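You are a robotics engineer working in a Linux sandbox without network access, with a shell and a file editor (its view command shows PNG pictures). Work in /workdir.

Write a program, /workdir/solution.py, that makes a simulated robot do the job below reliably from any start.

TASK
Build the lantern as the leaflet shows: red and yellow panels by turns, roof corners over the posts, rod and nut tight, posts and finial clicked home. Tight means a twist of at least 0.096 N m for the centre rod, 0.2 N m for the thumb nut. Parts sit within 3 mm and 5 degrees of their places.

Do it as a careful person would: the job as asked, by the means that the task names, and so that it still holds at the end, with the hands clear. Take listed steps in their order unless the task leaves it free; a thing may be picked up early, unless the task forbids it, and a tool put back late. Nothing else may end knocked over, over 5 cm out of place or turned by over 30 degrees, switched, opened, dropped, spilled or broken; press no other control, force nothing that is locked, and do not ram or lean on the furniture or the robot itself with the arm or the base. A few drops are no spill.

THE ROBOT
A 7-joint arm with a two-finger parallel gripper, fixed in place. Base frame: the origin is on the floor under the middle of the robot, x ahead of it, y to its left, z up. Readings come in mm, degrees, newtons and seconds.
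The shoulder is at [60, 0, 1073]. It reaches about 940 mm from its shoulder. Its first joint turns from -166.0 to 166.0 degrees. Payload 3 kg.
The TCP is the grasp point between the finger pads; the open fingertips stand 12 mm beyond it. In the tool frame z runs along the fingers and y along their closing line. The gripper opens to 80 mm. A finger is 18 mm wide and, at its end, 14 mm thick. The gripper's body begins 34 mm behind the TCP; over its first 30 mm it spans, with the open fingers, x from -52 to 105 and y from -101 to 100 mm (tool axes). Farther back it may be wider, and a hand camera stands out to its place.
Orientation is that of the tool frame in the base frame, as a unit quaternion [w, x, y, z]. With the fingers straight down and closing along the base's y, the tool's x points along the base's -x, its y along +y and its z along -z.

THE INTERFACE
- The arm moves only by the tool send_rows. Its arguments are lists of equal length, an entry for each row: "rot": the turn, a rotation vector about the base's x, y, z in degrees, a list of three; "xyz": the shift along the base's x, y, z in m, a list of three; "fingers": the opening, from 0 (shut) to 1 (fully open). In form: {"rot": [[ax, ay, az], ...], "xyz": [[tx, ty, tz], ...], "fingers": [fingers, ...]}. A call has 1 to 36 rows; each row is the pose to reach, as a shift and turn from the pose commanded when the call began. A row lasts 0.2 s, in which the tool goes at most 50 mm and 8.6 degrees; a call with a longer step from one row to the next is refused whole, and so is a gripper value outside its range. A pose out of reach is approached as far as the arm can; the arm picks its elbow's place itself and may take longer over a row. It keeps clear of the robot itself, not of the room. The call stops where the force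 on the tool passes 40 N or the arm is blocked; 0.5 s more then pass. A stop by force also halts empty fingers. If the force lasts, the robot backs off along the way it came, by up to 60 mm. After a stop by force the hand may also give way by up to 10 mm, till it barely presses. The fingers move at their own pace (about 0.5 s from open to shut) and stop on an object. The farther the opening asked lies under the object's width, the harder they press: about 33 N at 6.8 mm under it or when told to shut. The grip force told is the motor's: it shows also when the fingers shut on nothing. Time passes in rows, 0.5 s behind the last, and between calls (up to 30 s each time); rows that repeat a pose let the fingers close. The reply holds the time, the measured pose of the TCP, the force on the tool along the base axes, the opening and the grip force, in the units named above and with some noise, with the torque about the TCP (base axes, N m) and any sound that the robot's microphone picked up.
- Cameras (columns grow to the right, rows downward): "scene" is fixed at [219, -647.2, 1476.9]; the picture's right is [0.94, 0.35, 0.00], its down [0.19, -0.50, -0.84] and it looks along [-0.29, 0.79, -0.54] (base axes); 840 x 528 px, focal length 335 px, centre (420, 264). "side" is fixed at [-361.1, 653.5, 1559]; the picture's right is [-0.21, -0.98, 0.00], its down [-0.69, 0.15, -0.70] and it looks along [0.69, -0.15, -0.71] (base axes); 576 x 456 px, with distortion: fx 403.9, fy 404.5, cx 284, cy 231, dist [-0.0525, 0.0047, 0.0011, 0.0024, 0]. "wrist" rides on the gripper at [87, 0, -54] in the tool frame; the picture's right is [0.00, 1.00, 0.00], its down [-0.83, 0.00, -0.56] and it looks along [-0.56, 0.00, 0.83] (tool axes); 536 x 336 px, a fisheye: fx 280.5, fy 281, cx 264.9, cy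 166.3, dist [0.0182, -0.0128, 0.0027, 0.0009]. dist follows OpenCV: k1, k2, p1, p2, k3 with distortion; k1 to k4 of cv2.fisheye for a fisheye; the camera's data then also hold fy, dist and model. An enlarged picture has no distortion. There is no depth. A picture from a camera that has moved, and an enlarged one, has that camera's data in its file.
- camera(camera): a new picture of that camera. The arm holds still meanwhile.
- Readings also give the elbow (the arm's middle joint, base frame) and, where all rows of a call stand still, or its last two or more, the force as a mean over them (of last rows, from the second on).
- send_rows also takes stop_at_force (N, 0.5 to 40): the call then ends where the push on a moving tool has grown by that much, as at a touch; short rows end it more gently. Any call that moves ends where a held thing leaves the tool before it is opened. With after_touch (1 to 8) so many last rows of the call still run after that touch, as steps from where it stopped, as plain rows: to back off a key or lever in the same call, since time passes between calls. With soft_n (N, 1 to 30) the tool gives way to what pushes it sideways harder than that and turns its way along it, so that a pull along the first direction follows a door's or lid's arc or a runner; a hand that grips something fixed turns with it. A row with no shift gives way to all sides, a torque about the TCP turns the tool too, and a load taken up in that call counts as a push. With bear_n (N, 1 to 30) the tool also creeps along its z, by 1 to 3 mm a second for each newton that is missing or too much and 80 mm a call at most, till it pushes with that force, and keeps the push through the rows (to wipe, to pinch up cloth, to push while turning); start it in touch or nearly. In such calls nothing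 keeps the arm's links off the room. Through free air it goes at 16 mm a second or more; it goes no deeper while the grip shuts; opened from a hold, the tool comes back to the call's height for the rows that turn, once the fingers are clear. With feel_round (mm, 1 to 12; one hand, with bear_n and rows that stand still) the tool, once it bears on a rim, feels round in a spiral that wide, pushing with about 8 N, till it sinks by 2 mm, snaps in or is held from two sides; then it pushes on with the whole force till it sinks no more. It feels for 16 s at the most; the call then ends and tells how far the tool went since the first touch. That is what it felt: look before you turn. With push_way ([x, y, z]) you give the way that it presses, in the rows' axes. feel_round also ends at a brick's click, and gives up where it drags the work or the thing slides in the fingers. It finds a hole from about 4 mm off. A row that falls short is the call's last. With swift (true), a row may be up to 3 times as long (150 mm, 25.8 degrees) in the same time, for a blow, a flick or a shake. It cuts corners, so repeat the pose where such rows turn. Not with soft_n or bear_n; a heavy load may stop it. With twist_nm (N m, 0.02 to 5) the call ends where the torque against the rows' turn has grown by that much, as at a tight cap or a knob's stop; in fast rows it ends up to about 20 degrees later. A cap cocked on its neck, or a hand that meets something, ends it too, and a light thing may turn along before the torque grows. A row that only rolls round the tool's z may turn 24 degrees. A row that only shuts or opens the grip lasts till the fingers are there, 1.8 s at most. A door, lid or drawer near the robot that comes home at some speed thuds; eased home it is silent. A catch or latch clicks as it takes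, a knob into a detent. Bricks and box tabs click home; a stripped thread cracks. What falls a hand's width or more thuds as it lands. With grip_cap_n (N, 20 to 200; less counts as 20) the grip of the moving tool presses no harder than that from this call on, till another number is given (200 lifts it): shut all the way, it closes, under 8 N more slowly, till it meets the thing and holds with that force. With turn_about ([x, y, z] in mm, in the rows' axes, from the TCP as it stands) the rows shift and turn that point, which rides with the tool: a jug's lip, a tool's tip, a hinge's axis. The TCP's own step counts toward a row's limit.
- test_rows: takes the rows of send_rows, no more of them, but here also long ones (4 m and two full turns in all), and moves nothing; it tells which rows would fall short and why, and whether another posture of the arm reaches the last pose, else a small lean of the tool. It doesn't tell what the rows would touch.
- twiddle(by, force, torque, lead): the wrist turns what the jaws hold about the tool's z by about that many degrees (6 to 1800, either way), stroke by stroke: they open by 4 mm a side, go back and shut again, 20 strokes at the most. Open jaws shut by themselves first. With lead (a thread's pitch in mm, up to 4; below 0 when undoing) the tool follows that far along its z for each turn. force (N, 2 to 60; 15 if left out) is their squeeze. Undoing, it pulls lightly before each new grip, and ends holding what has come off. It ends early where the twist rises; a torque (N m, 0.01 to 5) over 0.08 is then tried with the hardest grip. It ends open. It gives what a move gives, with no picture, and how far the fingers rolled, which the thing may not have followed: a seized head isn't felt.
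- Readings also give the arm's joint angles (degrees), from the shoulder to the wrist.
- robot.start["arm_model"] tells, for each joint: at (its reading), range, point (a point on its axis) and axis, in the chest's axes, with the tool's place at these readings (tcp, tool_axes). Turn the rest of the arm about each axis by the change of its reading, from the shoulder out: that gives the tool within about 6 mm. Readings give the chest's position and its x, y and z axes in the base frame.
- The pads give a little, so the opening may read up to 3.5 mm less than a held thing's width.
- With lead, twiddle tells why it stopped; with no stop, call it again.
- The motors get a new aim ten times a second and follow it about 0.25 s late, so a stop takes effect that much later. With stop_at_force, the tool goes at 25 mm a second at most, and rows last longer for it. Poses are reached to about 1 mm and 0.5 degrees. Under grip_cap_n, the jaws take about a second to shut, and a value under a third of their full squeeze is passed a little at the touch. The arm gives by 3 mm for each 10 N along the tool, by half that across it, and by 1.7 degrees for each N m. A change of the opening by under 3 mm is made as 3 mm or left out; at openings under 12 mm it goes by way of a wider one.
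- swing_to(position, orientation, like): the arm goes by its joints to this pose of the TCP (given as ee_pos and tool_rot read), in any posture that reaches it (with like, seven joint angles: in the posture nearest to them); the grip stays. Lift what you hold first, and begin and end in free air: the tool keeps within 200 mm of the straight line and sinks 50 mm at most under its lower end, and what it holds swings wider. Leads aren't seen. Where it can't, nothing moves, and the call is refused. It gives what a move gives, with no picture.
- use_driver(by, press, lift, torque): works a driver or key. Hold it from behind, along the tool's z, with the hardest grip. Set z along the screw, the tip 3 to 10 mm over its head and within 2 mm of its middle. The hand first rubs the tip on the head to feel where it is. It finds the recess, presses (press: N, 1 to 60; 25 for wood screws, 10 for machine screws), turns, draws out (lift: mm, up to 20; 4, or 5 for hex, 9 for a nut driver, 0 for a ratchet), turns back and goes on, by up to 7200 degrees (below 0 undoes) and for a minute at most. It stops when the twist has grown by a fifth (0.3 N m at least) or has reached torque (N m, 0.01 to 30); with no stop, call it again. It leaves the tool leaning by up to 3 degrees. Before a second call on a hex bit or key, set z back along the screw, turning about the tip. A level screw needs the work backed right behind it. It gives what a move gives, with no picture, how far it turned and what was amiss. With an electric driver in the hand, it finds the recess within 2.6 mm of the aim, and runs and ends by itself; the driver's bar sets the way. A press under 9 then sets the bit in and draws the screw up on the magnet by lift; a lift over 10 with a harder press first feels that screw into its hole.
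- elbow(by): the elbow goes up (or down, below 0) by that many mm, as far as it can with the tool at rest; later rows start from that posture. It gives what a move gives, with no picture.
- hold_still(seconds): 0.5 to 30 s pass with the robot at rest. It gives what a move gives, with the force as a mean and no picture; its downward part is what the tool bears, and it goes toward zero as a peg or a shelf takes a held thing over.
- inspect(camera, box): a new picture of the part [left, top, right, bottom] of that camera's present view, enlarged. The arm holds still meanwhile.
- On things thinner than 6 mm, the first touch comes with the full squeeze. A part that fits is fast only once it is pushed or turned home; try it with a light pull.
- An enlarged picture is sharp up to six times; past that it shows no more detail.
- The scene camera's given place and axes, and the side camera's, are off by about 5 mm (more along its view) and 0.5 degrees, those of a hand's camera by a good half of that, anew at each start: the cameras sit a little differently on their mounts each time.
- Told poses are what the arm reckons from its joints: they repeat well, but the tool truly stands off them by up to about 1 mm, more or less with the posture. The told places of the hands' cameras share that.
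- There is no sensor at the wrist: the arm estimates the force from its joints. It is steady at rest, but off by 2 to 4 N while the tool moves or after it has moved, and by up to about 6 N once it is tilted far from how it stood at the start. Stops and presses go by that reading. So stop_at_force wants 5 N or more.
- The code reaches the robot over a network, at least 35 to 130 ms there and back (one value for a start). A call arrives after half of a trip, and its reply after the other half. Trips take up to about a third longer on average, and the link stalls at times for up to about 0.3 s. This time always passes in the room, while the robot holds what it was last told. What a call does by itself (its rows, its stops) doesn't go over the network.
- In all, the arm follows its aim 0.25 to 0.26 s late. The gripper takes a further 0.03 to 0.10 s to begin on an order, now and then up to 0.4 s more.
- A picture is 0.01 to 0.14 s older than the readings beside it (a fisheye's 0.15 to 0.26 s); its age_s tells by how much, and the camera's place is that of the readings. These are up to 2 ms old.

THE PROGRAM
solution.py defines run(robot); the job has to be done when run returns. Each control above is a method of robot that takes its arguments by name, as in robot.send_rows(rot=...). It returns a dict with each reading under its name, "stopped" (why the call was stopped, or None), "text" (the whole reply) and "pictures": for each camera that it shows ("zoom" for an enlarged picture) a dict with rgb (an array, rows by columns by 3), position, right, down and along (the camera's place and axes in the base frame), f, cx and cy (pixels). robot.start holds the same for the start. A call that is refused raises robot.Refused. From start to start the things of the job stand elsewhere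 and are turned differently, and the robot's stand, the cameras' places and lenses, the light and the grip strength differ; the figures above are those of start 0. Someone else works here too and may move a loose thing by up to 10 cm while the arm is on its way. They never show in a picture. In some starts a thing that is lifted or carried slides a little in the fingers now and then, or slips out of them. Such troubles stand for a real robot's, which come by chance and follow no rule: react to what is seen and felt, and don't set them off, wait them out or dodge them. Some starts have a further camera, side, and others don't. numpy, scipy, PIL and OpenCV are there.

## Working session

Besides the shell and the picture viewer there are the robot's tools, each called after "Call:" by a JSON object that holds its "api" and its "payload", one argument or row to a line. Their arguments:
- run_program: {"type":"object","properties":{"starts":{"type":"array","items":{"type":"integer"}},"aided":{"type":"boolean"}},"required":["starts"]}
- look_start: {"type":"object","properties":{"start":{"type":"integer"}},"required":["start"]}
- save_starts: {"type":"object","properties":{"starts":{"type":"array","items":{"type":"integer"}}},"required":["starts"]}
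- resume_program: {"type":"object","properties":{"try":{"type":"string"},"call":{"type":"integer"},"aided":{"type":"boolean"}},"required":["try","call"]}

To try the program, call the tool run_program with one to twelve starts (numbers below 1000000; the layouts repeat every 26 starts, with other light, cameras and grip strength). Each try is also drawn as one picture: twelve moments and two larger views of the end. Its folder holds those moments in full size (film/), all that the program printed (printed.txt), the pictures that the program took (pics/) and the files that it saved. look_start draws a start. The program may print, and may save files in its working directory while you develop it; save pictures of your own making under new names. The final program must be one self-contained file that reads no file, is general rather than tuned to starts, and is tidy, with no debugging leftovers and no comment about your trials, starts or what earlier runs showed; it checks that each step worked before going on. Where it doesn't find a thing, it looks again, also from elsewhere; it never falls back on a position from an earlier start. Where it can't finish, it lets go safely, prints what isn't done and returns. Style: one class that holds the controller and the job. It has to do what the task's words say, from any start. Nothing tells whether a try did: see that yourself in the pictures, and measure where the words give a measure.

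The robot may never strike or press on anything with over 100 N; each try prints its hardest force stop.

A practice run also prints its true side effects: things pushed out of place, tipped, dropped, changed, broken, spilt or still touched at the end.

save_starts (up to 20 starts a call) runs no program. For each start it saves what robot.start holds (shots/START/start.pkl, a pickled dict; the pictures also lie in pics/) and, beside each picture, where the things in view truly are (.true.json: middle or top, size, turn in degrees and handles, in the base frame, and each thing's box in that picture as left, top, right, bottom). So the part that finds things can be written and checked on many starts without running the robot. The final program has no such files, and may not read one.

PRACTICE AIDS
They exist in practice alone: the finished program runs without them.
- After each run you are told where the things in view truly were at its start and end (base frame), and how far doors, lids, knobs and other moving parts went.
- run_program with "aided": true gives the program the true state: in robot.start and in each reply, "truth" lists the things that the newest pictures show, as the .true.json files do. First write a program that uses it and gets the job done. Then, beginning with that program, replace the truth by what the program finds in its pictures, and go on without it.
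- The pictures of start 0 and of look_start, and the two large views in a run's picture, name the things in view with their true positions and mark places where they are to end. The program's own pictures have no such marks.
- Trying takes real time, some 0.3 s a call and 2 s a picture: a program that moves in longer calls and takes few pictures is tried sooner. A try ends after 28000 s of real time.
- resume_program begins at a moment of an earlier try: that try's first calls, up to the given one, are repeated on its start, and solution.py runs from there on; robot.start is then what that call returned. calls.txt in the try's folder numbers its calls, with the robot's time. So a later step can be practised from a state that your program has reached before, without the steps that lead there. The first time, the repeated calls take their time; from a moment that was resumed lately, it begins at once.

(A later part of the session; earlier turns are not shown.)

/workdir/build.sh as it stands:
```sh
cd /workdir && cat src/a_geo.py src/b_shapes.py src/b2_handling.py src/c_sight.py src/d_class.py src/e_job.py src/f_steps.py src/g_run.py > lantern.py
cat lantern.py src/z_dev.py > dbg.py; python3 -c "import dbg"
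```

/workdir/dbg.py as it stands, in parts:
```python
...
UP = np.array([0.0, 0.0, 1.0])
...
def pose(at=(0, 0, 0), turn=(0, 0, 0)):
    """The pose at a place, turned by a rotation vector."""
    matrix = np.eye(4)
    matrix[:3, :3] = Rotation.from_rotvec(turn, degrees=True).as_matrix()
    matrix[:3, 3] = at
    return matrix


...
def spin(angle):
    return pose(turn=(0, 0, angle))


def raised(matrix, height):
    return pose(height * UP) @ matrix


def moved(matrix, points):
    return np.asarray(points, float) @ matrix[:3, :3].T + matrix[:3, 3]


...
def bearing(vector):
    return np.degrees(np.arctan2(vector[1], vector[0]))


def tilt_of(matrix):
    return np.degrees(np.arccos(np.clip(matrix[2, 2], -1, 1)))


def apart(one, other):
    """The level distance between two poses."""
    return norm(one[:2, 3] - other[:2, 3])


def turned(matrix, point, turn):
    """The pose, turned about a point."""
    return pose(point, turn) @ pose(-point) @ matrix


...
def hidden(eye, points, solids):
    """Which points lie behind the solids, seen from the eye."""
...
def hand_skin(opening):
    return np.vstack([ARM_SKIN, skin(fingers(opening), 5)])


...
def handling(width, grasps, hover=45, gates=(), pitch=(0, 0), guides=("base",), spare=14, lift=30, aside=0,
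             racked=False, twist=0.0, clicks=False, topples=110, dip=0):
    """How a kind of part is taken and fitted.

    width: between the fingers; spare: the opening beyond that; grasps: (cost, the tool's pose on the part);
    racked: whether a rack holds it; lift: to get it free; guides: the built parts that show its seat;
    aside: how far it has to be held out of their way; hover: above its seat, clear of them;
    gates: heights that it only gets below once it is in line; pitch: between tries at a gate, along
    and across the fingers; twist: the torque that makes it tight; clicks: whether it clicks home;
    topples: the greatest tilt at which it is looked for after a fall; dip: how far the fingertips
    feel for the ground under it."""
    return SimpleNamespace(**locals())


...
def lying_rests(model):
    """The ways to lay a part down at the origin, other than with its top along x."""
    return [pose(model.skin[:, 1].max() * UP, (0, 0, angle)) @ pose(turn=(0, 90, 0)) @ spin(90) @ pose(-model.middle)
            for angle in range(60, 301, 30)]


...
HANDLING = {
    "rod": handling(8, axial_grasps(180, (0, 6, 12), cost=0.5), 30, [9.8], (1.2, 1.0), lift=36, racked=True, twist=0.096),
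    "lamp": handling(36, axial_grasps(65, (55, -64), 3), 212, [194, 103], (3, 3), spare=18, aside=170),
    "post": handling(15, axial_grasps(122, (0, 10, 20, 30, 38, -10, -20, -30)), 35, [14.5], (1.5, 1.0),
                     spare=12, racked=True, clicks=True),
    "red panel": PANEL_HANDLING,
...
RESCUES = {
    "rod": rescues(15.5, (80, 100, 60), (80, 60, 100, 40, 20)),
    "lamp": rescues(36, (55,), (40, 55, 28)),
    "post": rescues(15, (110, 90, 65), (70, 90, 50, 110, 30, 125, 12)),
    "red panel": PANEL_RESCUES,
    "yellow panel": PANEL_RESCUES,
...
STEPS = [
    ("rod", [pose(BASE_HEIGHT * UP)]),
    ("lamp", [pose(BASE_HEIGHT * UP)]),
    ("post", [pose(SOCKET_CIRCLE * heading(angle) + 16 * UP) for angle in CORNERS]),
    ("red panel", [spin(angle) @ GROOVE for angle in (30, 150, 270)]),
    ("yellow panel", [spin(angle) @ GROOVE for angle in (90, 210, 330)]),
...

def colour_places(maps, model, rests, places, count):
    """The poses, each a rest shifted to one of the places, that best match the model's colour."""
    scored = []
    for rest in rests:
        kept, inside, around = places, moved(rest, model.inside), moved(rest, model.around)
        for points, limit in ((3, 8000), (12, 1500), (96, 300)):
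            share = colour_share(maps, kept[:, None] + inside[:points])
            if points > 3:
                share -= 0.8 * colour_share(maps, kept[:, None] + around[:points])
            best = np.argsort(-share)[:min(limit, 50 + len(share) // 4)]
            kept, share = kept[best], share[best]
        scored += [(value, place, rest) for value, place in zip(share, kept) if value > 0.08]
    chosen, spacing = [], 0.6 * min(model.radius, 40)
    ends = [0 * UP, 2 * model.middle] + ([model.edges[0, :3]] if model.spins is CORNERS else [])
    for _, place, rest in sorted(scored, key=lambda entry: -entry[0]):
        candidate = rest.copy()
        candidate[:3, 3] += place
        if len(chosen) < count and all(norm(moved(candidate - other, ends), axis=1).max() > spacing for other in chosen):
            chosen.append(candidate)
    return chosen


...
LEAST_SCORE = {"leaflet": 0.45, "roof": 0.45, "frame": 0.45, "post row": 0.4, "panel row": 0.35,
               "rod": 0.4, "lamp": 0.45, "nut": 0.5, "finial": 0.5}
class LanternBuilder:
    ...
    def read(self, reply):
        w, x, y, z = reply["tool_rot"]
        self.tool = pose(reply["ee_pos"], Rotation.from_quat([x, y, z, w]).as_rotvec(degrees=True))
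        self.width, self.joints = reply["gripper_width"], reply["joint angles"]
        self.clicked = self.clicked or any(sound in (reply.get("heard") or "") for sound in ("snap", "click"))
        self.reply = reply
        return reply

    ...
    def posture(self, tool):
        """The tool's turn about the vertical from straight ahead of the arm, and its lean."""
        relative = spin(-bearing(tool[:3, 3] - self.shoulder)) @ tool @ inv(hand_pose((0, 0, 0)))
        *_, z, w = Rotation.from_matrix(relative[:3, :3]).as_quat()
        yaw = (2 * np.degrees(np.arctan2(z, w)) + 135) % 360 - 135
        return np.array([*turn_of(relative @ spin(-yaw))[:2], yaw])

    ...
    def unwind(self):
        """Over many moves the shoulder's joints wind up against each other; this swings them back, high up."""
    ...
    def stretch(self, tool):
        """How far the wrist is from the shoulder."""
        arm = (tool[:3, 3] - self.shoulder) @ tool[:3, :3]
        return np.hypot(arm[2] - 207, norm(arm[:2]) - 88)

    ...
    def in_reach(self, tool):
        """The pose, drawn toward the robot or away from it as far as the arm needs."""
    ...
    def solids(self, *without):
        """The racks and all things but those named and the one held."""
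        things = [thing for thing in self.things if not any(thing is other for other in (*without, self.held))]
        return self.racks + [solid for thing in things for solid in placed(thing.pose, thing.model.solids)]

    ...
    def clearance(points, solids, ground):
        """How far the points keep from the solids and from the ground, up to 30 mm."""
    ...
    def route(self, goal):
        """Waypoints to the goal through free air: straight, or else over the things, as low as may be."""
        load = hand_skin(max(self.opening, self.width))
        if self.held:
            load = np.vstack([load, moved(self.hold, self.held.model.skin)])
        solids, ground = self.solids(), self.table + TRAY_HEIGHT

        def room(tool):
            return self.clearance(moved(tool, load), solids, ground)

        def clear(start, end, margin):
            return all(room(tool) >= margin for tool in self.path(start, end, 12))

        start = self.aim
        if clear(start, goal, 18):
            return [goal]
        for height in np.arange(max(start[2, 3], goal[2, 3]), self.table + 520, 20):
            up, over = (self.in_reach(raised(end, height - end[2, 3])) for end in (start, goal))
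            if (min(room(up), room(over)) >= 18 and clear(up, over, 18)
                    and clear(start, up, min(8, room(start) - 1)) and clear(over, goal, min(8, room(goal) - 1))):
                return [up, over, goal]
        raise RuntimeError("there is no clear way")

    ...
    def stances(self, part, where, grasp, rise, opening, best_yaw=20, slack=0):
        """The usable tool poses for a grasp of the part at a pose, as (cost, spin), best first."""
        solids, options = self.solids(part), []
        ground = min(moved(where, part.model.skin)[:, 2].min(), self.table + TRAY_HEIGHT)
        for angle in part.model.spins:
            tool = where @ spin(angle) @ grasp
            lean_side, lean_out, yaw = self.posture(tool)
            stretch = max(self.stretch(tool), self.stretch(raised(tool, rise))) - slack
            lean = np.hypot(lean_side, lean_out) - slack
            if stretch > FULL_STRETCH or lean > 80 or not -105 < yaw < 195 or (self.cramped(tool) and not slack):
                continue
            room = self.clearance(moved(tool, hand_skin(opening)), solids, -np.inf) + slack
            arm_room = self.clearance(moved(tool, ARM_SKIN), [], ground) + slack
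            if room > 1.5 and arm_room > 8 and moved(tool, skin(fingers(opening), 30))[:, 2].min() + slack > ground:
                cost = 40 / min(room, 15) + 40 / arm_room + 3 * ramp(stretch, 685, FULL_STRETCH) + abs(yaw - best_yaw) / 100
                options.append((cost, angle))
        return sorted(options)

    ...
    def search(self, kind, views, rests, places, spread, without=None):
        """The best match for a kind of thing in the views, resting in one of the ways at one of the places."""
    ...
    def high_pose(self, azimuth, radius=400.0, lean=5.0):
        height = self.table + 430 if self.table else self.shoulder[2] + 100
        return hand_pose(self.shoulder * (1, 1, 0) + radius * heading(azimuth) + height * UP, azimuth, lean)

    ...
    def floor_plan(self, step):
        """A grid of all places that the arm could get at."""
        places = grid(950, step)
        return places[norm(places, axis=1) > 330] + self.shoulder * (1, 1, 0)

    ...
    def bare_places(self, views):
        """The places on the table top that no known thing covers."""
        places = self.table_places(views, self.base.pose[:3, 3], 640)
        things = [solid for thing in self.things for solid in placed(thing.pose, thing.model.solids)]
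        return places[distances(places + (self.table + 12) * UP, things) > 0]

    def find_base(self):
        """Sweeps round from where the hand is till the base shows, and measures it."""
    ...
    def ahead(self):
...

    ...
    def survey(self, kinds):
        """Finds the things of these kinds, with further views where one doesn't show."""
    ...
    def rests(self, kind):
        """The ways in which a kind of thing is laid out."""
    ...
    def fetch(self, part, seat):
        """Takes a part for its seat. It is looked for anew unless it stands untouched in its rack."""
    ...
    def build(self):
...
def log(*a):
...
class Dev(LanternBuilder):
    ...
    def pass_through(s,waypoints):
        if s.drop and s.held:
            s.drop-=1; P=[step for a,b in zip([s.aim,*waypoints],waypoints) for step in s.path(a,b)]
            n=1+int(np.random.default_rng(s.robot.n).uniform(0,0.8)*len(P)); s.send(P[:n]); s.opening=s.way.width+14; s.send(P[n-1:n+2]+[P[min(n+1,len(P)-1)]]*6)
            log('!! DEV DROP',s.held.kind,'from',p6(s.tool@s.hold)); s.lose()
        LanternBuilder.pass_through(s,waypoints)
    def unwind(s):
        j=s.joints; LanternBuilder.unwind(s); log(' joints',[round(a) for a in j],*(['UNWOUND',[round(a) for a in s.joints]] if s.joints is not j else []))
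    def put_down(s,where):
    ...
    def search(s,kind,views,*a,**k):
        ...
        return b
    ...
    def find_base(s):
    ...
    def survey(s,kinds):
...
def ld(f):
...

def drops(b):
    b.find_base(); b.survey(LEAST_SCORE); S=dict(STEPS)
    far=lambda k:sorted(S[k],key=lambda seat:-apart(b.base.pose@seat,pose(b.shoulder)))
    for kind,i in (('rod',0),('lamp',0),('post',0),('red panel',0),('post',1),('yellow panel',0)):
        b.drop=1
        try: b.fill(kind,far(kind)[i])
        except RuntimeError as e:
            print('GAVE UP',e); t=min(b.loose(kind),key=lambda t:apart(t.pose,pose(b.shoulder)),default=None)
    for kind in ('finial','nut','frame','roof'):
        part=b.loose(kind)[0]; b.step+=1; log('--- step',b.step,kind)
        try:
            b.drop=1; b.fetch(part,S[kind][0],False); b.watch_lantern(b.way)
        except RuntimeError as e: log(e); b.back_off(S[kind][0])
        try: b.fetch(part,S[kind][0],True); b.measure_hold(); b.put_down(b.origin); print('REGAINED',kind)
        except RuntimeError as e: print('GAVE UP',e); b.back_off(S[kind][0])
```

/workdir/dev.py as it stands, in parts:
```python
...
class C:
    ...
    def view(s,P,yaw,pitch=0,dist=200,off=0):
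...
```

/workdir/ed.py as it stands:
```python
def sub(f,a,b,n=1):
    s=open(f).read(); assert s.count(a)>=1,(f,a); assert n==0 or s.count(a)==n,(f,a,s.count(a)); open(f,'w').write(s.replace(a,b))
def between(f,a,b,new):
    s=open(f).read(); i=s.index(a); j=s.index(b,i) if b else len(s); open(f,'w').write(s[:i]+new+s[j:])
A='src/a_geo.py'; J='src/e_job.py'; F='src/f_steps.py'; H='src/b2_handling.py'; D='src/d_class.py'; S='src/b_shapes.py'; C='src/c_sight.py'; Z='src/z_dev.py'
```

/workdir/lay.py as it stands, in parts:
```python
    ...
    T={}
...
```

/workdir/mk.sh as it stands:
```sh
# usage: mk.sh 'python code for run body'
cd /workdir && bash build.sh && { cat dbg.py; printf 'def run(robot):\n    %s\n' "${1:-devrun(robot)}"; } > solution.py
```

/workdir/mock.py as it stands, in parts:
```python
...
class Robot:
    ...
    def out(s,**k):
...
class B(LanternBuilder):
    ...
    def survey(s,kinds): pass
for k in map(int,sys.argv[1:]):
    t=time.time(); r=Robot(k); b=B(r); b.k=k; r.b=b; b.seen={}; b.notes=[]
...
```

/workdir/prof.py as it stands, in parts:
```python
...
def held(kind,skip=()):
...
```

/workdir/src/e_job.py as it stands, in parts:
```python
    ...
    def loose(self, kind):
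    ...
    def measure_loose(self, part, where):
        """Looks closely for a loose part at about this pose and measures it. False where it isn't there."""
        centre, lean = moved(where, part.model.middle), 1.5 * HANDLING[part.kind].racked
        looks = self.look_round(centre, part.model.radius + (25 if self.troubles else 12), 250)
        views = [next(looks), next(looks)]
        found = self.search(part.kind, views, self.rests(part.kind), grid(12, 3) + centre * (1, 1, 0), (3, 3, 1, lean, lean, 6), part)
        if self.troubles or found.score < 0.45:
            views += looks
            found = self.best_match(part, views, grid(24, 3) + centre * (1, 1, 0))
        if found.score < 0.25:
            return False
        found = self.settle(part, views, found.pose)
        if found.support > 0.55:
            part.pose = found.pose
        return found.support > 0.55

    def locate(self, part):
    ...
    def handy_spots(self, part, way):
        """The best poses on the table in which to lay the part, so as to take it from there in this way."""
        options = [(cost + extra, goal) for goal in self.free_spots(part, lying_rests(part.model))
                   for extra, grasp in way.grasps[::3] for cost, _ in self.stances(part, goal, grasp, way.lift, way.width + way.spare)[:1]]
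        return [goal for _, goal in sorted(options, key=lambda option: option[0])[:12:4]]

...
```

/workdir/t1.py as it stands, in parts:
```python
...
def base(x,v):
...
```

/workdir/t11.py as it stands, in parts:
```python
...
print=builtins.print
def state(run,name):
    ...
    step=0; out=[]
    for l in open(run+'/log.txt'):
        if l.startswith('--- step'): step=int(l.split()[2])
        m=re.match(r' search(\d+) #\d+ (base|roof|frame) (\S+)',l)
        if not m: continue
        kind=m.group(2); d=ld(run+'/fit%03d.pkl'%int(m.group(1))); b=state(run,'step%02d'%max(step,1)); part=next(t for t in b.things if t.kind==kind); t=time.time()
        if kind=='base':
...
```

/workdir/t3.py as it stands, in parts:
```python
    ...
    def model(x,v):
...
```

View /workdir/v/a.png

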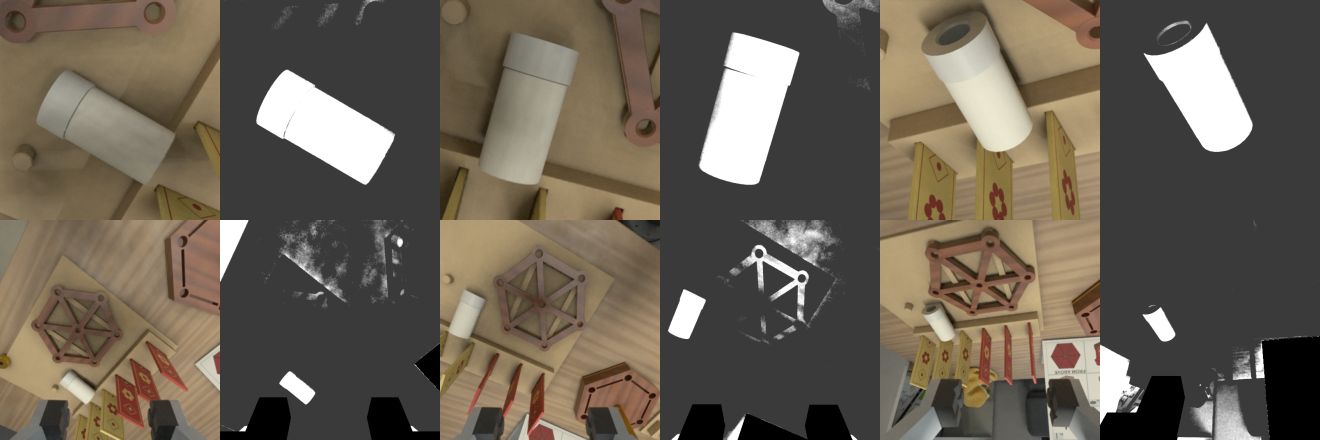

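```bash
cd /workdir; python3 - <<'E'
from ed import *
sub(C,'''        scored += [(value, place, rest) for value, place in zip(share, kept) if value > 0.08]
''','''        if len(kept) and share[0] > 0.08:
            gain = 1 + 0.8 * self_cover(maps, model, pose(kept[0]) @ rest)
            scored += [(value * gain, place, rest) for value, place in zip(share, kept) if value > 0.08]
''')
sub(C,'''def colour_places(''','''def self_cover(maps, model, where):
    """How much of the model's surround the views show against the model itself, as a ratio to the rest."""
    eyes = moved(inv(where), [view.camera[:3, 3] for view, _ in maps])
    share = np.mean([hidden(eye, 3 * model.around - 2 * eye, model.solids) for eye in eyes])
    return share / (1 - 0.8 * share)


def colour_places(''')
E
bash build.sh; cat > t18.py <<'E'
from t11 import *
# survey regression: old score > new score, shift
for run in sys.argv[1:]:
    b0=state(run,'step01'); out=[]; order=['base','leaflet','roof','frame','post','panel','rod','lamp','nut','finial']; last={}
    for l in open(run+'/log.txt'):
        if l.startswith('--- step'): break
        m=re.match(r' search(\d+) #\d+ (\w+ ?[a-z]*) (\d\.\d+)',l)
        if m: last[m.group(2)]=m
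    for kind,m in last.items():
        d=ld(run+'/fit%03d.pkl'%int(m.group(1))); b=state(run,'step01'); i=order.index(kind.split()[0]); V=d['views']
        b.things=[t for t in b.things if order.index('panel' if 'panel' in t.kind else t.kind)<i]; b.racks=b.racks[:max(0,min(i-4,3))]
        if kind=='base': r=b.search('base',V,[pose(h*UP,(0,0,a)) for a in range(0,60,12) for h in b.shoulder[2]-np.arange(220,450,16)],b.floor_plan(10),(8,8,8,0,0,5))
        else: r=b.search(kind,V,b.rests(kind),b.bare_places(V),(15,15,2,0,0,4) if kind=='leaflet' else (5,5,1,0,0,2 if 'row' in kind else 6))
        mid=r.model.middle; out.append('%s %s>%.2f/%.0f'%(kind[:4],m.group(3)[1:],r.score,norm(moved(r.pose-d['result'],mid))))
    print(run[5:],*out,flush=True)
E
export OMP_NUM_THREADS=1; (python3 t16.py 040_start47:2:3 040_start47:7:7  040_start48:2:3 > m1.txt 2>&1; python3 t18.py runs/039_start3[345] >> m1.txt 2>&1 ) & python3 t18.py runs/039_start4[0-5] runs/040* > m2.txt 2>&1; wait; cat m1.txt m2.txt
```

```text
040_start47:2:3 [545.  187.3   0. ]
   36 3 wide 0.30  [672. 129. 792.] tilt 48 true-fit [ 11.  -7. -17.] tilt 75 9s
   38 3 near 0.36 settled 0.70 [683. 122. 774.] tilt 75 true-fit [0. 0. 1.] tilt 75 16s
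040_start47:7:7 [385.1 412.3   0. ]
   220 3 wide 0.22  [418. 483. 759.] tilt 83 true-fit [-70. 180.  -8.] tilt 81 10s
   222 3 near 0.17 settled 0.26 [498. 341. 871.] tilt 90 true-fit [-150.  322. -120.] tilt 81 18s
   224 3 wide 0.78  [347. 663. 750.] tilt 83 true-fit [1. 0. 1.] tilt 81 16s
   225 3 near 0.61 settled 0.78 [347. 663. 750.] tilt 82 true-fit [ 1. -0.  1.] tilt 81 19s
   227 5 wide 0.78  [346. 662. 751.] tilt 83 true-fit [2. 1. 0.] tilt 81 31s
   228 3 near 0.56 settled 0.81 [347. 664. 750.] tilt 81 true-fit [ 1. -1.  1.] tilt 81 20s
040_start48:2:3 [527.7 185.3   0. ]
   48 3 wide 0.68  [646. 198. 781.] tilt 91 true-fit [0. 1. 1.] tilt 92 8s
   50 3 near 0.68 settled 0.87 [645. 198. 781.] tilt 92 true-fit [1. 1. 1.] tilt 92 16s
039_start33 base .71>0.71/0 leaf .87>0.87/0 roof .84>0.84/0 fram .72>0.72/0 post .61>0.61/0 pane .53>0.52/1 rod .71>0.71/0 lamp .76>0.76/0 nut .84>0.84/0 fini .86>0.86/0
039_start34 base .76>0.76/0 leaf .84>0.84/0 roof .81>0.80/0 fram .78>0.78/0 post .64>0.64/0 pane .54>0.55/0 rod .66>0.66/0 lamp .64>0.64/0 nut .95>0.94/0 fini .62>0.62/0
039_start35 base .73>0.73/1 leaf .86>0.86/0 roof .85>0.85/0 fram .77>0.77/0 post .60>0.60/0 pane .55>0.55/0 rod .74>0.74/0 lamp .81>0.81/0 nut .85>0.87/0 fini .71>0.71/0
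039_start40 base .69>0.69/0 leaf .88>0.88/0 roof .87>0.87/0 fram .80>0.80/0 post .63>0.63/0 pane .53>0.53/0 rod .77>0.77/0 lamp .81>0.81/0 nut .91>0.91/1 fini .78>0.79/0
039_start41 base .72>0.72/0 leaf .87>0.87/0 roof .79>0.80/0 fram .68>0.68/0 post .58>0.58/0 pane .55>0.55/0 rod .67>0.67/0 lamp .70>0.70/0 nut .77>0.77/1 fini .59>0.59/0
039_start42 base .76>0.76/0 leaf .80>0.80/0 roof .81>0.81/0 fram .79>0.79/0 post .69>0.69/0 pane .57>0.57/0 rod .76>0.76/0 lamp .73>0.73/0 nut .94>0.94/0 fini .82>0.84/0
039_start43 base .63>0.63/0 leaf .83>0.82/0 roof .82>0.82/0 fram .77>0.77/0 post .66>0.66/0 pane .60>0.60/0 rod .72>0.72/0 lamp .75>0.75/0 nut .94>0.94/0 fini .83>0.83/0
039_start44 base .68>0.68/0 leaf .86>0.86/0 roof .86>0.87/0 fram .75>0.75/0 post .65>0.65/0 pane .59>0.59/0 rod .73>0.73/0 lamp .79>0.79/0 nut .88>0.90/0 fini .74>0.74/0
039_start45 base .70>0.70/1 leaf .84>0.84/0 roof .82>0.82/0 fram .78>0.78/0 post .64>0.64/0 pane .57>0.57/0 rod .74>0.74/0 lamp .70>0.70/0 nut .92>0.92/1 fini .81>0.81/0
040_start46 base .63>0.63/0 leaf .84>0.84/0 roof .86>0.86/0 fram .81>0.81/0 post .70>0.70/0 pane .57>0.57/0 rod .76>0.76/0 lamp .71>0.71/0 nut .91>0.91/0 fini .86>0.86/0
040_start47 base .73>0.73/0 leaf .88>0.88/0 roof .85>0.85/0 fram .79>0.79/0 post .65>0.65/0 pane .58>0.58/0 rod .77>0.77/0 lamp .79>0.79/0 nut .94>0.94/0 fini .85>0.85/0
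040_start48 base .74>0.74/0 leaf .86>0.86/0 roof .82>0.82/0 fram .78>0.78/0 post .61>0.61/0 pane .52>0.53/0 rod .71>0.71/0 lamp .75>0.75/0 nut .81>0.81/0 fini .77>0.77/0
040_start49 base .60>0.59/2 leaf .88>0.88/0 roof .85>0.85/0 fram .76>0.76/0 post .60>0.60/1 pane .54>0.54/0 rod .73>0.73/0 lamp .78>0.78/0 nut .75>0.75/0 fini .76>0.76/0
```

```bash
cd /workdir; python3 - <<'E'
from ed import *
sub(J,'''        if found.support > 0.55:
            part.pose = found.pose
        return found.support > 0.55
''','''        if found.support < 0.55:
            return False
        part.pose = found.pose
        if HANDLING[part.kind].topples == 90 and tilt_of(part.pose) > 90:
            part.pose = turned(part.pose, moved(part.pose, part.model.middle), 180 * part.pose[:3, 0])
        return True
''')
sub(H,'topples: the greatest tilt at which it is looked for after a fall; dip: how far the fingertips\n    feel for the ground under it.','topples: the greatest tilt at which it is looked for after a fall, 90 where both ends are alike;\n    dip: how far the fingertips feel for the ground under it.')
s=open('mock.py').read(); i=s.index('for k in map(int,sys.argv[1:]):')
open('mock.py','w').write(s[:i]+"for k in map(int,sys.argv[1:]) if __name__=='__main__' else []:"+s[i+len('for k in map(int,sys.argv[1:]):'):])
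E
cat > mock2.py <<'E'
from mock import *
class R(B):
    def best_match(s,part,*a): return SimpleNamespace(pose=part.pose,score=1)
    def locate(s,part): pass
    def pick(s,part,way,*a):
        s.ways+='H' if way is HANDLING[part.kind] else 'FSL'[RESCUES[part.kind].index(way)-len(RESCUES[part.kind])]; B.pick(s,part,way,*a)
    def fill(s,kind,seat):
        s.now=kind; part=min(s.loose(kind),key=lambda t:apart(t.pose,pose(s.shoulder))); P=part.pose; rng=s.rng
        if kind in RESCUES and (kind in('rod','lamp','finial') or rng.random()<0.5):
            for rep in range(2 if kind in('rod','lamp','finial') else 1):
                while 1:
                    u=rng.random(); c=(1-u)*P[:3,3]+u*s.base.pose[:3,3]+rng.normal(0,60,3); loc=moved(inv(s.spots[0]),c); c[2]=740+8*(abs(loc[1])>130)
                    part.pose=pose(c,(0,0,rng.uniform(0,360)))@lying_rests(part.model)[0]
                    if -40<loc[0]<290 and s.clearance(moved(part.pose,part.model.skin),s.solids(part),-np.inf)>0.5: break
                s.troubles=1; s.ways=''; s.aim=s.tool=s.robot.T=s.high_pose(s.ahead()); t=time.time(); where=(loc[:2].round(),round((bearing(part.pose[:3,2])-s.ahead())%360))
                try: s.fetch(part,seat); s.out.append('%s:%s'%(kind[:3],s.ways))
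                except RuntimeError as e: s.out.append('%s:%s!(%s %s %s)'%(kind[:3],s.ways,str(e)[:14],*where))
                s.held=None; s.opening=60
        part.seat=seat; part.pose=s.base.pose@seat
for k in map(int,sys.argv[1:]):
    t=time.time(); r=Robot(k); b=R(r); b.k=k; r.b=b; b.seen={}; b.notes=[]; b.out=[]; b.rng=np.random.default_rng(k); b.rise=lambda h:None
    b.build(); print(k,*b.out,'room',r.worst['-room'][:2],'%.0fs'%(time.time()-t),flush=True)
E
bash build.sh; export OMP_NUM_THREADS=1; python3 mock2.py 0 1 2 3 4 5 > m1.txt 2>&1 & python3 mock2.py 13 14 15 16 17 18 > m2.txt 2>&1; wait; cat m1.txt m2.txt
```

```text
0 rod:!(the arm finds  [175. 103.] 172) rod:LSH lam:LH lam:H pos:SH pos:SH pos:LSH red:!(the arm finds  [ 265. -319.] 66) red:LSH fin:L!(there is no cl [145. 330.] 5) fin:H!(there is no cl [ 98. 161.] 38) room (5, 'post') 60s
1 rod:LSH rod:SH lam:H lam:LH pos:!(the arm finds  [158. 123.] 209) pos:LSH pos:!(the arm finds  [114. 284.] 89) red:!(the arm finds  [ 266. -142.] 310) yel:!(the arm finds  [ 254. -133.] 334) yel:!(the arm finds  [ 288. -210.] 248) fin:!(the arm finds  [ 35. 145.] 15) fin:H room (-3, 'rod') 63s
2 rod:SH rod:LSH lam:H lam:LH pos:SH pos:LSH pos:SH pos:SH red:LSH red:LSH yel:!(the arm finds  [ 112. -224.] 89) yel:L!(there is no cl [ 194. -120.] 7) yel:SH fin:LH fin:H room (8, 'red panel') 65s
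3 rod:SH rod:!(the arm finds  [41. 24.] 85) lam:LH lam:!(the arm finds  [  25. -398.] 92) pos:SH pos:LSH pos:SH yel:LSH yel:!(the arm finds  [  44. -274.] 85) fin:H fin:!(the arm finds  [187. 106.] 26) room (-5, 'lamp') 55s
4 rod:LSH rod:!(the arm finds  [241.  53.] 306) lam:!(the arm finds  [ 230. -151.] 327) lam:LH pos:LSH pos:!(the arm finds  [203. 102.] 166) pos:SH pos:!(the arm finds  [263. 352.] 257) red:!(the arm finds  [ 113. -166.] 82) yel:LSH yel:LSH yel:SH fin:H fin:L!(there is no cl [ 82. 147.] 320) room (0, 'finial') 88s
5 rod:SH rod:SH lam:LH lam:SH pos:SH pos:LSH pos:SH pos:S!(there is no cl [244. 130.] 349) pos:LSH pos:LSH red:!(the arm finds  [ 135. -233.] 111) yel:!(the arm finds  [ 112. -225.] 282) fin:H fin:H room (5, 'post') 68s
13 rod:LSH rod:LSH lam:LH lam:!(the arm finds  [ 102. -121.] 162) pos:SH pos:LSH pos:LSH red:!(the arm finds  [ 193. -107.] 196) yel:SH yel:S!(there is no cl [ 191. -139.] 6) yel:!(the arm finds  [  46. -176.] 258) fin:!(the arm finds  [118. 176.] 318) fin:H room (3, 'lamp') 69s
14 rod:SH rod:SH lam:LH lam:H pos:SH red:!(the arm finds  [  47. -160.] 161) yel:SH yel:SH fin:H fin:H room (-5, 'lamp') 14s
15 rod:!(the arm finds  [184. 116.] 12) rod:LSH lam:LH lam:H pos:LSH pos:SH pos:LSH pos:SH yel:SH yel:SH fin:LH fin:!(the arm finds  [93. 96.] 24) room (-1, 'post') 82s
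16 rod:SH rod:SH lam:LH lam:SH pos:LSH pos:L!(there is no cl [130. 114.] 205) pos:LSH pos:SH red:SH red:!(the arm finds  [  87. -138.] 178) red:SH yel:LSH fin:!(the arm finds  [141. 150.] 213) fin:H room (2, 'lamp') 68s
17 rod:!(the arm finds  [152. 117.] 178) rod:SH lam:SH lam:LH pos:SH pos:SH pos:SH red:!(the arm finds  [  43. -116.] 1) yel:SH yel:SH fin:H fin:H room (2, 'lamp') 30s
18 rod:!(the arm finds  [ 96. 377.] 266) rod:SH lam:!(the arm finds  [  44. -139.] 37) lam:!(the arm finds  [  -4. -347.] 10) pos:!(the arm finds  [197. 190.] 71) pos:SH red:LSH red:SH yel:LSH fin:H fin:H room (-2, 'yellow panel') 35s
```

```bash
cd /workdir; python3 - <<'E'
s=open('mock2.py').read()
s=s.replace("except RuntimeError as e: s.out.append(","""except RuntimeError as e:
                    if 'clear' in str(e): print(kind,s.ways,[f.name for f in traceback.extract_tb(e.__traceback__)][1:],s.dbg)
                    else:
                        w=RESCUES[kind][-1]; best=max((s.clearance(moved(T,hand_skin(w.width+w.spare)),s.solids(part),-np.inf),s.stretch(T)) for _,g in w.grasps for a in part.model.spins for T in [part.pose@spin(a)@g] if abs(T[2,1])<0.1 and T[2,2]<0)
                        print(kind,where,'room %.0f stretch %.0f'%best,'picks',sum(len(s.stances(part,part.pose,g,30,w.width+w.spare,slack=2)) for _,g in w.grasps),'handy',len(s.handy_spots(part,RESCUES[kind][-2])))
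                    s.out.append(""")
s=s.replace("    def locate(s,part): pass","""    def locate(s,part): pass
    def route(s,goal):
        load=hand_skin(max(s.opening,s.robot.w))
        if s.held: load=np.vstack([load,moved(s.hold,s.held.model.skin)])
        s.dbg=[(s.posture(T).round(),[round(s.clearance(moved(raised(T,h),load),s.solids(),748)) for h in (0,12,24,48,80,120,160)]) for T in (s.aim,goal)]
        return B.route(s,goal)""").replace("b.build(); print(k,*b.out,","b.build(); print(k,sum('!' in o for o in b.out),len(b.out),")
open('mock2.py','w').write(s)
E
export OMP_NUM_THREADS=1; python3 mock2.py 0 2 3 4 5 > m1.txt 2>&1 & python3 mock2.py 13 14 15 16 17 18 > m2.txt 2>&1; wait; cat m1.txt m2.txt | sed 's/array//g; s/  */ /g' | cut -c1-220
```

```text
rod (([175., 103.]), 172) room 19 stretch 845 picks 0 handy 3
red panel (([ 265., -319.]), 66) room 17 stretch 762 picks 0 handy 3
finial L ['fetch', 'rescue', 'put_down', 'travel', 'route', 'route'] [(([ 6., 14., -23.]), [30, 30, 30, 30, 30, 30, 30]), (([-15., 3., 79.]), [11, 8, 5, 4, 11, 30, 30])]
finial H ['fetch', 'pick', 'pick', 'travel', 'route', 'route'] [(([-0., -5., 0.]), [30, 30, 30, 30, 30, 30, 30]), (([-12., 30., 22.]), [10, 6, 3, -2, 16, 30, 30])]
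0 4 11 room (5, 'post') 73s
yellow panel (([ 112., -224.]), 89) room -5 stretch 473 picks 0 handy 3
yellow panel L ['fetch', 'rescue', 'pick', 'pick', 'travel', 'route', 'route'] [(([ 0., -5., 0.]), [30, 30, 30, 30, 30, 30, 30]), (([-9., 29., 17.]), [19, 19, 19, 19, 19, 30, 30])]
2 2 15 room (8, 'red panel') 68s
rod (([41., 24.]), 85) room -2 stretch 395 picks 0 handy 3
lamp (([ 25., -398.]), 92) room -2 stretch 520 picks 0 handy 3
yellow panel (([ 44., -274.]), 85) room 1 stretch 456 picks 4 handy 3
finial (([187., 106.]), 26) room 1 stretch 657 picks 0 handy 3
3 4 11 room (-5, 'lamp') 65s
rod (([241., 53.]), 306) room -3 stretch 523 picks 0 handy 3
lamp (([ 230., -151.]), 327) room -1 stretch 713 picks 0 handy 3
post (([203., 102.]), 166) room -1 stretch 781 picks 0 handy 3
post (([263., 352.]), 257) room -4 stretch 613 picks 0 handy 3
red panel (([ 113., -166.]), 82) room 9 stretch 492 picks 3 handy 3
finial L ['fetch', 'rescue', 'put_down', 'travel', 'route', 'route'] [(([ -0., 0., -56.]), [0, 10, 9, 9, 14, 30, 30]), (([ 0., 0., 168.]), [10, 5, -3, -3, 21, 30, 30])]
4 6 14 room (0, 'finial') 112s
post S ['fetch', 'rescue', 'pick', 'pick', 'travel', 'route', 'route'] [(([ 0., -5., 0.]), [30, 30, 30, 30, 30, 30, 30]), (([ 5., 13., 159.]), [15, 15, 15, 15, 30, 30, 30])]
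red panel (([ 135., -233.]), 111) room -3 stretch 564 picks 0 handy 3
yellow panel (([ 112., -225.]), 282) room -3 stretch 566 picks 0 handy 3
5 3 14 room (5, 'post') 64s
lamp (([ 102., -121.]), 162) room -4 stretch 414 picks 0 handy 3
red panel (([ 193., -107.]), 196) room 0 stretch 790 picks 0 handy 3
yellow panel S ['fetch', 'rescue', 'pick', 'pick', 'travel', 'route', 'route'] [(([-0., -5., 0.]), [30, 30, 30, 30, 30, 30, 30]), (([-4., 13., 17.]), [6, 6, 6, 13, 25, 30, 30])]
yellow panel (([ 46., -176.]), 258) room 1 stretch 449 picks 1 handy 3
finial (([118., 176.]), 318) room 30 stretch 501 picks 5 handy 3
13 5 13 room (3, 'lamp') 89s
red panel (([ 47., -160.]), 161) room -2 stretch 320 picks 0 handy 3
14 1 10 room (-5, 'lamp') 18s
rod (([184., 116.]), 12) room -6 stretch 591 picks 0 handy 3
finial (([93., 96.]), 24) room -13 stretch 505 picks 0 handy 3
15 2 12 room (-1, 'post') 95s
post L ['fetch', 'rescue', 'pick', 'pick', 'travel', 'route', 'route'] [(([-0., -5., 0.]), [30, 30, 30, 30, 30, 30, 30]), (([ -7., 29., 193.]), [13, 13, 13, 14, 30, 30, 30])]
red panel (([ 87., -138.]), 178) room -3 stretch 406 picks 0 handy 3
finial (([141., 150.]), 213) room 7 stretch 658 picks 1 handy 3
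16 3 14 room (2, 'lamp') 71s
rod (([152., 117.]), 178) room -5 stretch 536 picks 0 handy 3
red panel (([ 43., -116.]), 1) room -3 stretch 393 picks 0 handy 3
17 2 12 room (2, 'lamp') 36s
rod (([ 96., 377.]), 266) room 30 stretch 778 picks 3 handy 3
lamp (([ 44., -139.]), 37) room -2 stretch 528 picks 0 handy 3
lamp (([ -4., -347.]), 10) room -3 stretch 458 picks 0 handy 3
post (([197., 190.]), 71) room -1 stretch 566 picks 0 handy 3
18 4 11 room (-2, 'yellow panel') 51s
```

```bash
cd /workdir; python3 - <<'E'
from ed import *
sub(D,'''        for height in np.arange(max(start[2, 3], goal[2, 3]), self.table + 520, 20):
            up, over = (self.in_reach(raised(end, height - end[2, 3])) for end in (start, goal))
            if (min(room(up), room(over)) >= 18 and clear(up, over, 18)
                    and clear(start, up, min(8, room(start) - 1)) and clear(over, goal, min(8, room(goal) - 1))):
                return [up, over, goal]
''','''        for margin in (8, 2, -2):
            for height in np.arange(max(start[2, 3], goal[2, 3]), self.table + 520, 20):
                up, over = (self.in_reach(raised(end, height - end[2, 3])) for end in (start, goal))
                if (min(room(up), room(over)) >= 18 and clear(start, up, min(margin, room(start) - 1))
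                        and clear(over, goal, min(margin, room(goal) - 1)) and clear(up, over, 18)):
                    return [up, over, goal]
''')
sub(D,'''            room = self.clearance(moved(tool, hand_skin(opening)), solids, -np.inf) + slack
''','''            hand = moved(tool, hand_skin(opening))
            room = self.clearance(hand, solids, -np.inf) + slack
            for height in (25, 50, 80, 120):
                if self.troubles and room > 1.5:
                    room = min(room, self.clearance(hand + height * UP, solids, -np.inf) + slack)
''')
sub(J,'[:12:4]]','[:18:3]]')
sub(H,'(80, 60, 100, 40, 20)),','(80, 60, 100, 40, 20, 8)),')
sub(H,'(40, 55, 28)),','(40, 55, 28, 66)),')
sub(Z,"np.random.default_rng(s.robot.n).uniform(0,0.8)","np.random.default_rng(s.robot.n).uniform(0.2,0.9)")
between(Z,'def drops(b)',None,'''def drops(b):
    b.find_base(); b.survey(LEAST_SCORE); S=dict(STEPS); b.quick=True
    far=lambda k:sorted(S[k],key=lambda seat:-apart(b.base.pose@seat,pose(b.shoulder)))
    for kind,i in (('rod',0),('lamp',0),('post',0),('red panel',0),('yellow panel',0)):
        b.drop=1
        try: b.fill(kind,far(kind)[i])
        except (RuntimeError,KeyError) as e: print('GAVE UP',kind,e)
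''')
sub(Z,"    def unwind(s):\n","    quick=False\n    def unwind(s):\n        if s.quick and s.troubles>3: raise KeyError('enough')\n")
E
bash mk.sh 'devrun(robot,None,drops)'; export OMP_NUM_THREADS=1; python3 mock2.py 0 2 4 > m1.txt 2>&1 & python3 mock2.py 5 13 16 > m2.txt 2>&1; wait; cat m1.txt m2.txt | sed 's/array//g; s/  */ /g' | cut -c1-220 | grep -v "picks 0"
```

```text
0 2 11 room (5, 'post') 109s
2 1 15 room (8, 'red panel') 103s
finial (([ 82., 147.]), 320) room 30 stretch 432 picks 5 handy 4
4 4 14 room (-1, 'lamp') 152s
5 2 14 room (2, 'lamp') 116s
yellow panel (([ 46., -176.]), 258) room 1 stretch 449 picks 1 handy 6
finial (([118., 176.]), 318) room 30 stretch 501 picks 5 handy 4
13 4 13 room (3, 'lamp') 126s
16 2 14 room (5, 'post') 112s
```

Call:
{"api": "run_program", "payload": {
  "starts": [50,51,37,52],
  "aided": true
}}

```text
start 50: the program ran to its end; ended at 1538 s after 426 calls; force stops 0; side effects: none; picture: runs/041_start50/film.png
truly, at the start (base frame, mm): lantern base middle [360.0, 441.0, 763.0], turned -153.0 degrees; red panel middle [535.0, 355.0, 814.0], turned -128.0 degrees; yellow panel middle [652.0, 261.0, 814.0], turned -128.0 degrees; red panel middle [574.0, 324.0, 814.0], turned -128.0 degrees; yellow panel middle [692.0, 230.0, 814.0], turned -128.0 degrees; red panel middle [613.0, 292.0, 814.0], turned -128.0 degrees; yellow panel middle [731.0, 199.0, 814.0], turned -128.0 degrees; tube lamp middle [617.0, 143.0, 785.0], turned -113.0 degrees; spoked top frame middle [493.0, 197.0, 760.0], turned -38.0 degrees; lantern roof middle [127.0, 566.0, 772.0], turned -45.0 degrees; centre rod middle [64.0, 721.0, 848.0], turned 45.0 degrees; thumb nut middle [549.0, 73.0, 754.0], turned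 47.0 degrees; roof finial middle [-11.0, 647.0, 764.0], turned 45.0 degrees; corner post middle [117.0, 788.0, 820.0], turned 45.0 degrees; corner post middle [152.0, 753.0, 820.0], turned 45.0 degrees; corner post middle [187.0, 718.0, 820.0], turned 45.0 degrees
truly, at the end (base frame, mm): lantern base middle [360.0, 441.0, 763.0], turned -153.0 degrees; red panel middle [415.0, 591.0, 742.0], turned 56.0 degrees; yellow panel middle [427.0, 437.0, 822.0], turned 88.0 degrees; red panel middle [574.0, 324.0, 814.0], turned -128.0 degrees; yellow panel middle [691.0, 231.0, 814.0], turned -128.0 degrees; red panel middle [613.0, 293.0, 814.0], turned -128.0 degrees; yellow panel middle [731.0, 200.0, 814.0], turned -128.0 degrees; tube lamp middle [634.0, 189.0, 765.0], turned 63.0 degrees; spoked top frame middle [492.0, 197.0, 760.0], turned -38.0 degrees; lantern roof middle [127.0, 566.0, 772.0], turned -45.0 degrees; centre rod middle [94.0, 758.0, 756.0], turned -158.0 degrees; thumb nut middle [549.0, 73.0, 754.0], turned 47.0 degrees; roof finial middle [-11.0, 647.0, 764.0], turned 45.0 degrees; corner post middle [117.0, 788.0, 820.0], turned 45.0 degrees; corner post middle [152.0, 753.0, 820.0], turned 45.0 degrees; corner post middle [187.0, 718.0, 820.0], turned 45.0 degrees
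Trying again, as the rod slipped out of the fingers.
Trying again, as the arm finds no way to take the rod.
Trying again, as the arm finds no way to take the rod.
Trying again, as the arm finds no way to take the rod.
GAVE UP rod 'enough'
Trying again, as the lamp slipped out of the fingers.
Trying again, as the arm finds no way to take the lamp.
Trying again, as the arm finds no way to take the lamp.
Trying again, as the arm finds no way to take the lamp.
GAVE UP lamp 'enough'
Trying again, as the post slipped out of the fingers.
Trying again, as the red panel slipped out of the fingers.
Trying again, as the arm finds no way to take the red panel.
Trying again, as the arm finds no way to take the red panel.
Trying again, as the arm finds no way to take the red panel.
GAVE UP red panel 'enough'
Trying again, as the yellow panel slipped out of the fingers.
Trying again, as the yellow panel was not found.
DONE
step 5 real 2425 s sim 1537.9

start 51: the program ran to its end; ended at 2059 s after 582 calls; force stops 0; side effects: none; picture: runs/041_start51/film.png
truly, at the start (base frame, mm): lantern base middle [453.0, 455.0, 763.0], turned 86.0 degrees; red panel middle [605.0, 357.0, 814.0], turned -135.0 degrees; yellow panel middle [711.0, 251.0, 814.0], turned -135.0 degrees; red panel middle [640.0, 322.0, 814.0], turned -135.0 degrees; yellow panel middle [746.0, 216.0, 814.0], turned -135.0 degrees; red panel middle [675.0, 286.0, 814.0], turned -135.0 degrees; yellow panel middle [781.0, 180.0, 814.0], turned -135.0 degrees; tube lamp middle [690.0, 141.0, 785.0], turned 41.0 degrees; spoked top frame middle [544.0, 205.0, 760.0], turned -45.0 degrees; lantern roof middle [198.0, 566.0, 772.0], turned -45.0 degrees; centre rod middle [134.0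, 721.0, 848.0], turned 45.0 degrees; thumb nut middle [585.0, 31.0, 754.0], turned 98.0 degrees; roof finial middle [53.0, 620.0, 759.0], turned 69.0 degrees; corner post middle [187.0, 788.0, 820.0], turned 45.0 degrees; corner post middle [223.0, 753.0, 820.0], turned 45.0 degrees; corner post middle [258.0, 718.0, 820.0], turned 45.0 degrees
truly, at the end (base frame, mm): lantern base middle [453.0, 455.0, 763.0], turned 86.0 degrees; red panel middle [491.0, 511.0, 822.0], turned -34.0 degrees; yellow panel middle [521.0, 451.0, 822.0], turned -94.0 degrees; red panel middle [642.0, 320.0, 814.0], turned -135.0 degrees; yellow panel middle [746.0, 216.0, 814.0], turned -135.0 degrees; red panel middle [675.0, 286.0, 814.0], turned -135.0 degrees; yellow panel middle [781.0, 180.0, 814.0], turned -135.0 degrees; tube lamp middle [690.0, 140.0, 766.0], turned 79.0 degrees; spoked top frame middle [545.0, 205.0, 760.0], turned -45.0 degrees; lantern roof middle [199.0, 566.0, 772.0], turned -45.0 degrees; centre rod middle [277.0, 656.0, 756.0], turned -135.0 degrees; thumb nut middle [586.0, 31.0, 754.0], turned 98.0 degrees; roof finial middle [51.0, 622.0, 759.0], turned 135.0 degrees; corner post middle [187.0, 789.0, 820.0], turned 45.0 degrees; corner post middle [223.0, 754.0, 820.0], turned 45.0 degrees; corner post middle [259.0, 719.0, 820.0], turned 45.0 degrees
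Trying again, as the rod slipped out of the fingers.
Trying again, as the arm finds no way to take the rod.
Trying again, as the arm finds no way to take the rod.
Trying again, as the arm finds no way to take the rod.
GAVE UP rod 'enough'
Trying again, as the lamp slipped out of the fingers.
Trying again, as the fingers met something at the lamp.
Trying again, as the arm finds no way to take the lamp.
Trying again, as the arm finds no way to take the lamp.
GAVE UP lamp 'enough'
Trying again, as the post slipped out of the fingers.
Trying again, as the red panel slipped out of the fingers.
Trying again, as the red panel was not found.
Trying again, as the yellow panel slipped out of the fingers.
Trying again, as the yellow panel does not stay upright.
DONE
step 5 real 3328 s sim 2058.6

start 37: the program ran to its end; ended at 994 s after 373 calls; force stops 0; side effects: none; picture: runs/041_start37/film.png
truly, at the start (base frame, mm): lantern base middle [549.0, 421.0, 763.0], turned 148.0 degrees; red panel middle [707.0, 313.0, 814.0], turned -133.0 degrees; yellow panel middle [817.0, 212.0, 814.0], turned -133.0 degrees; red panel middle [744.0, 279.0, 814.0], turned -133.0 degrees; yellow panel middle [854.0, 178.0, 814.0], turned -133.0 degrees; red panel middle [781.0, 245.0, 814.0], turned -133.0 degrees; yellow panel middle [891.0, 144.0, 814.0], turned -133.0 degrees; tube lamp middle [795.0, 76.0, 785.0], turned -43.0 degrees; spoked top frame middle [653.0, 158.0, 760.0], turned -43.0 degrees; lantern roof middle [300.0, 532.0, 772.0], turned -45.0 degrees; centre rod middle [236.0, 687.0, 848.0], turned 45.0 degrees; thumb nut middle [759.0, 43.0, 754.0], turned 136.0 degrees; roof finial middle [119.0, 554.0, 756.0], turned -146.0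 degrees; corner post middle [289.0, 755.0, 820.0], turned 45.0 degrees; corner post middle [324.0, 720.0, 820.0], turned 45.0 degrees; corner post middle [360.0, 685.0, 820.0], turned 45.0 degrees
truly, at the end (base frame, mm): lantern base middle [549.0, 421.0, 763.0], turned 148.0 degrees; red panel middle [405.0, 358.0, 806.0], turned 41.0 degrees; yellow panel middle [817.0, 212.0, 814.0], turned -133.0 degrees; red panel middle [746.0, 277.0, 814.0], turned -133.0 degrees; yellow panel middle [854.0, 178.0, 814.0], turned -133.0 degrees; red panel middle [781.0, 245.0, 814.0], turned -133.0 degrees; yellow panel middle [891.0, 144.0, 814.0], turned -133.0 degrees; tube lamp middle [550.0, 420.0, 811.0], turned -47.0 degrees; spoked top frame middle [654.0, 157.0, 760.0], turned -43.0 degrees; lantern roof middle [300.0, 532.0, 772.0], turned -45.0 degrees; centre rod middle [263.0, 734.0, 756.0], turned -159.0 degrees; thumb nut middle [759.0, 43.0, 754.0], turned 136.0 degrees; roof finial middle [119.0, 554.0, 756.0], turned -145.0 degrees; corner post middle [289.0, 755.0, 820.0], turned 45.0 degrees; corner post middle [324.0, 720.0, 820.0], turned 45.0 degrees; corner post middle [360.0, 684.0, 820.0], turned 45.0 degrees
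Trying again, as the rod slipped out of the fingers.
Trying again, as the arm finds no way to take the rod.
Trying again, as the arm finds no way to take the rod.
Trying again, as the arm finds no way to take the rod.
GAVE UP rod 'enough'
Trying again, as the lamp slipped out of the fingers.
Trying again, as the lamp does not come to rest on its seat.
Trying again, as the lamp does not come to rest on its seat.
Trying again, as the lamp does not come to rest on its seat.
Trying again, as the post slipped out of the fingers.
Trying again, as the red panel slipped out of the fingers.
Trying again, as the arm did not get through.
Trying again, as the arm did not get through.
Trying again, as the arm did not get through.
GAVE UP red panel 'enough'
Trying again, as the arm did not get through.
Trying again, as the arm did not get through.
Trying again, as the arm did not get through.
Trying again, as the arm did not get through.
GAVE UP yellow panel 'enough'
DONE
step 5 real 1431 s sim 993.8

start 52: the program ran to its end; ended at 1768 s after 538 calls; force stops 0; side effects: none; picture: runs/041_start52/film.png
truly, at the start (base frame, mm): lantern base middle [444.0, 513.0, 763.0], turned -124.0 degrees; red panel middle [596.0, 412.0, 814.0], turned -133.0 degrees; yellow panel middle [704.0, 309.0, 814.0], turned -133.0 degrees; red panel middle [632.0, 377.0, 814.0], turned -133.0 degrees; yellow panel middle [741.0, 274.0, 814.0], turned -133.0 degrees; red panel middle [668.0, 343.0, 814.0], turned -133.0 degrees; yellow panel middle [777.0, 240.0, 814.0], turned -133.0 degrees; tube lamp middle [638.0, 130.0, 785.0], turned 79.0 degrees; spoked top frame middle [539.0, 258.0, 760.0], turned -43.0 degrees; lantern roof middle [198.0, 636.0, 772.0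], turned -46.0 degrees; centre rod middle [137.0, 793.0, 848.0], turned 44.0 degrees; thumb nut middle [602.0, 85.0, 754.0], turned 56.0 degrees; roof finial middle [35.0, 696.0, 759.0], turned -135.0 degrees; corner post middle [191.0, 859.0, 820.0], turned 44.0 degrees; corner post middle [226.0, 823.0, 820.0], turned 44.0 degrees; corner post middle [261.0, 787.0, 820.0], turned 44.0 degrees
truly, at the end (base frame, mm): lantern base middle [444.0, 513.0, 763.0], turned -124.0 degrees; red panel middle [505.0, 543.0, 822.0], turned -63.0 degrees; yellow panel middle [566.0, 503.0, 768.0], turned 42.0 degrees; red panel middle [632.0, 378.0, 814.0], turned -133.0 degrees; yellow panel middle [741.0, 274.0, 814.0], turned -133.0 degrees; red panel middle [668.0, 343.0, 814.0], turned -133.0 degrees; yellow panel middle [777.0, 240.0, 814.0], turned -133.0 degrees; tube lamp middle [444.0, 513.0, 811.0], turned -175.0 degrees; spoked top frame middle [539.0, 258.0, 760.0], turned -44.0 degrees; lantern roof middle [198.0, 636.0, 772.0], turned -46.0 degrees; centre rod middle [444.0, 513.0, 874.0], turned 126.0 degrees; thumb nut middle [602.0, 85.0, 754.0], turned 56.0 degrees; roof finial middle [31.0, 699.0, 759.0], turned 158.0 degrees; corner post middle [191.0, 859.0, 820.0], turned 44.0 degrees; corner post middle [226.0, 823.0, 820.0], turned 44.0 degrees; corner post middle [261.0, 787.0, 820.0], turned 44.0 degrees
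Trying again, as the rod slipped out of the fingers.
Trying again, as the lamp slipped out of the fingers.
Trying again, as the post slipped out of the fingers.
Trying again, as the post slipped out of the fingers.
Trying again, as the red panel slipped out of the fingers.
Trying again, as the red panel does not stay upright.
Trying again, as the yellow panel slipped out of the fingers.
Trying again, as the arm finds no way to take the yellow panel.
Trying again, as the arm finds no way to take the yellow panel.
Trying again, as the arm finds no way to take the yellow panel.
GAVE UP yellow panel 'enough'
DONE
step 5 real 2570 s sim 1768.4
```

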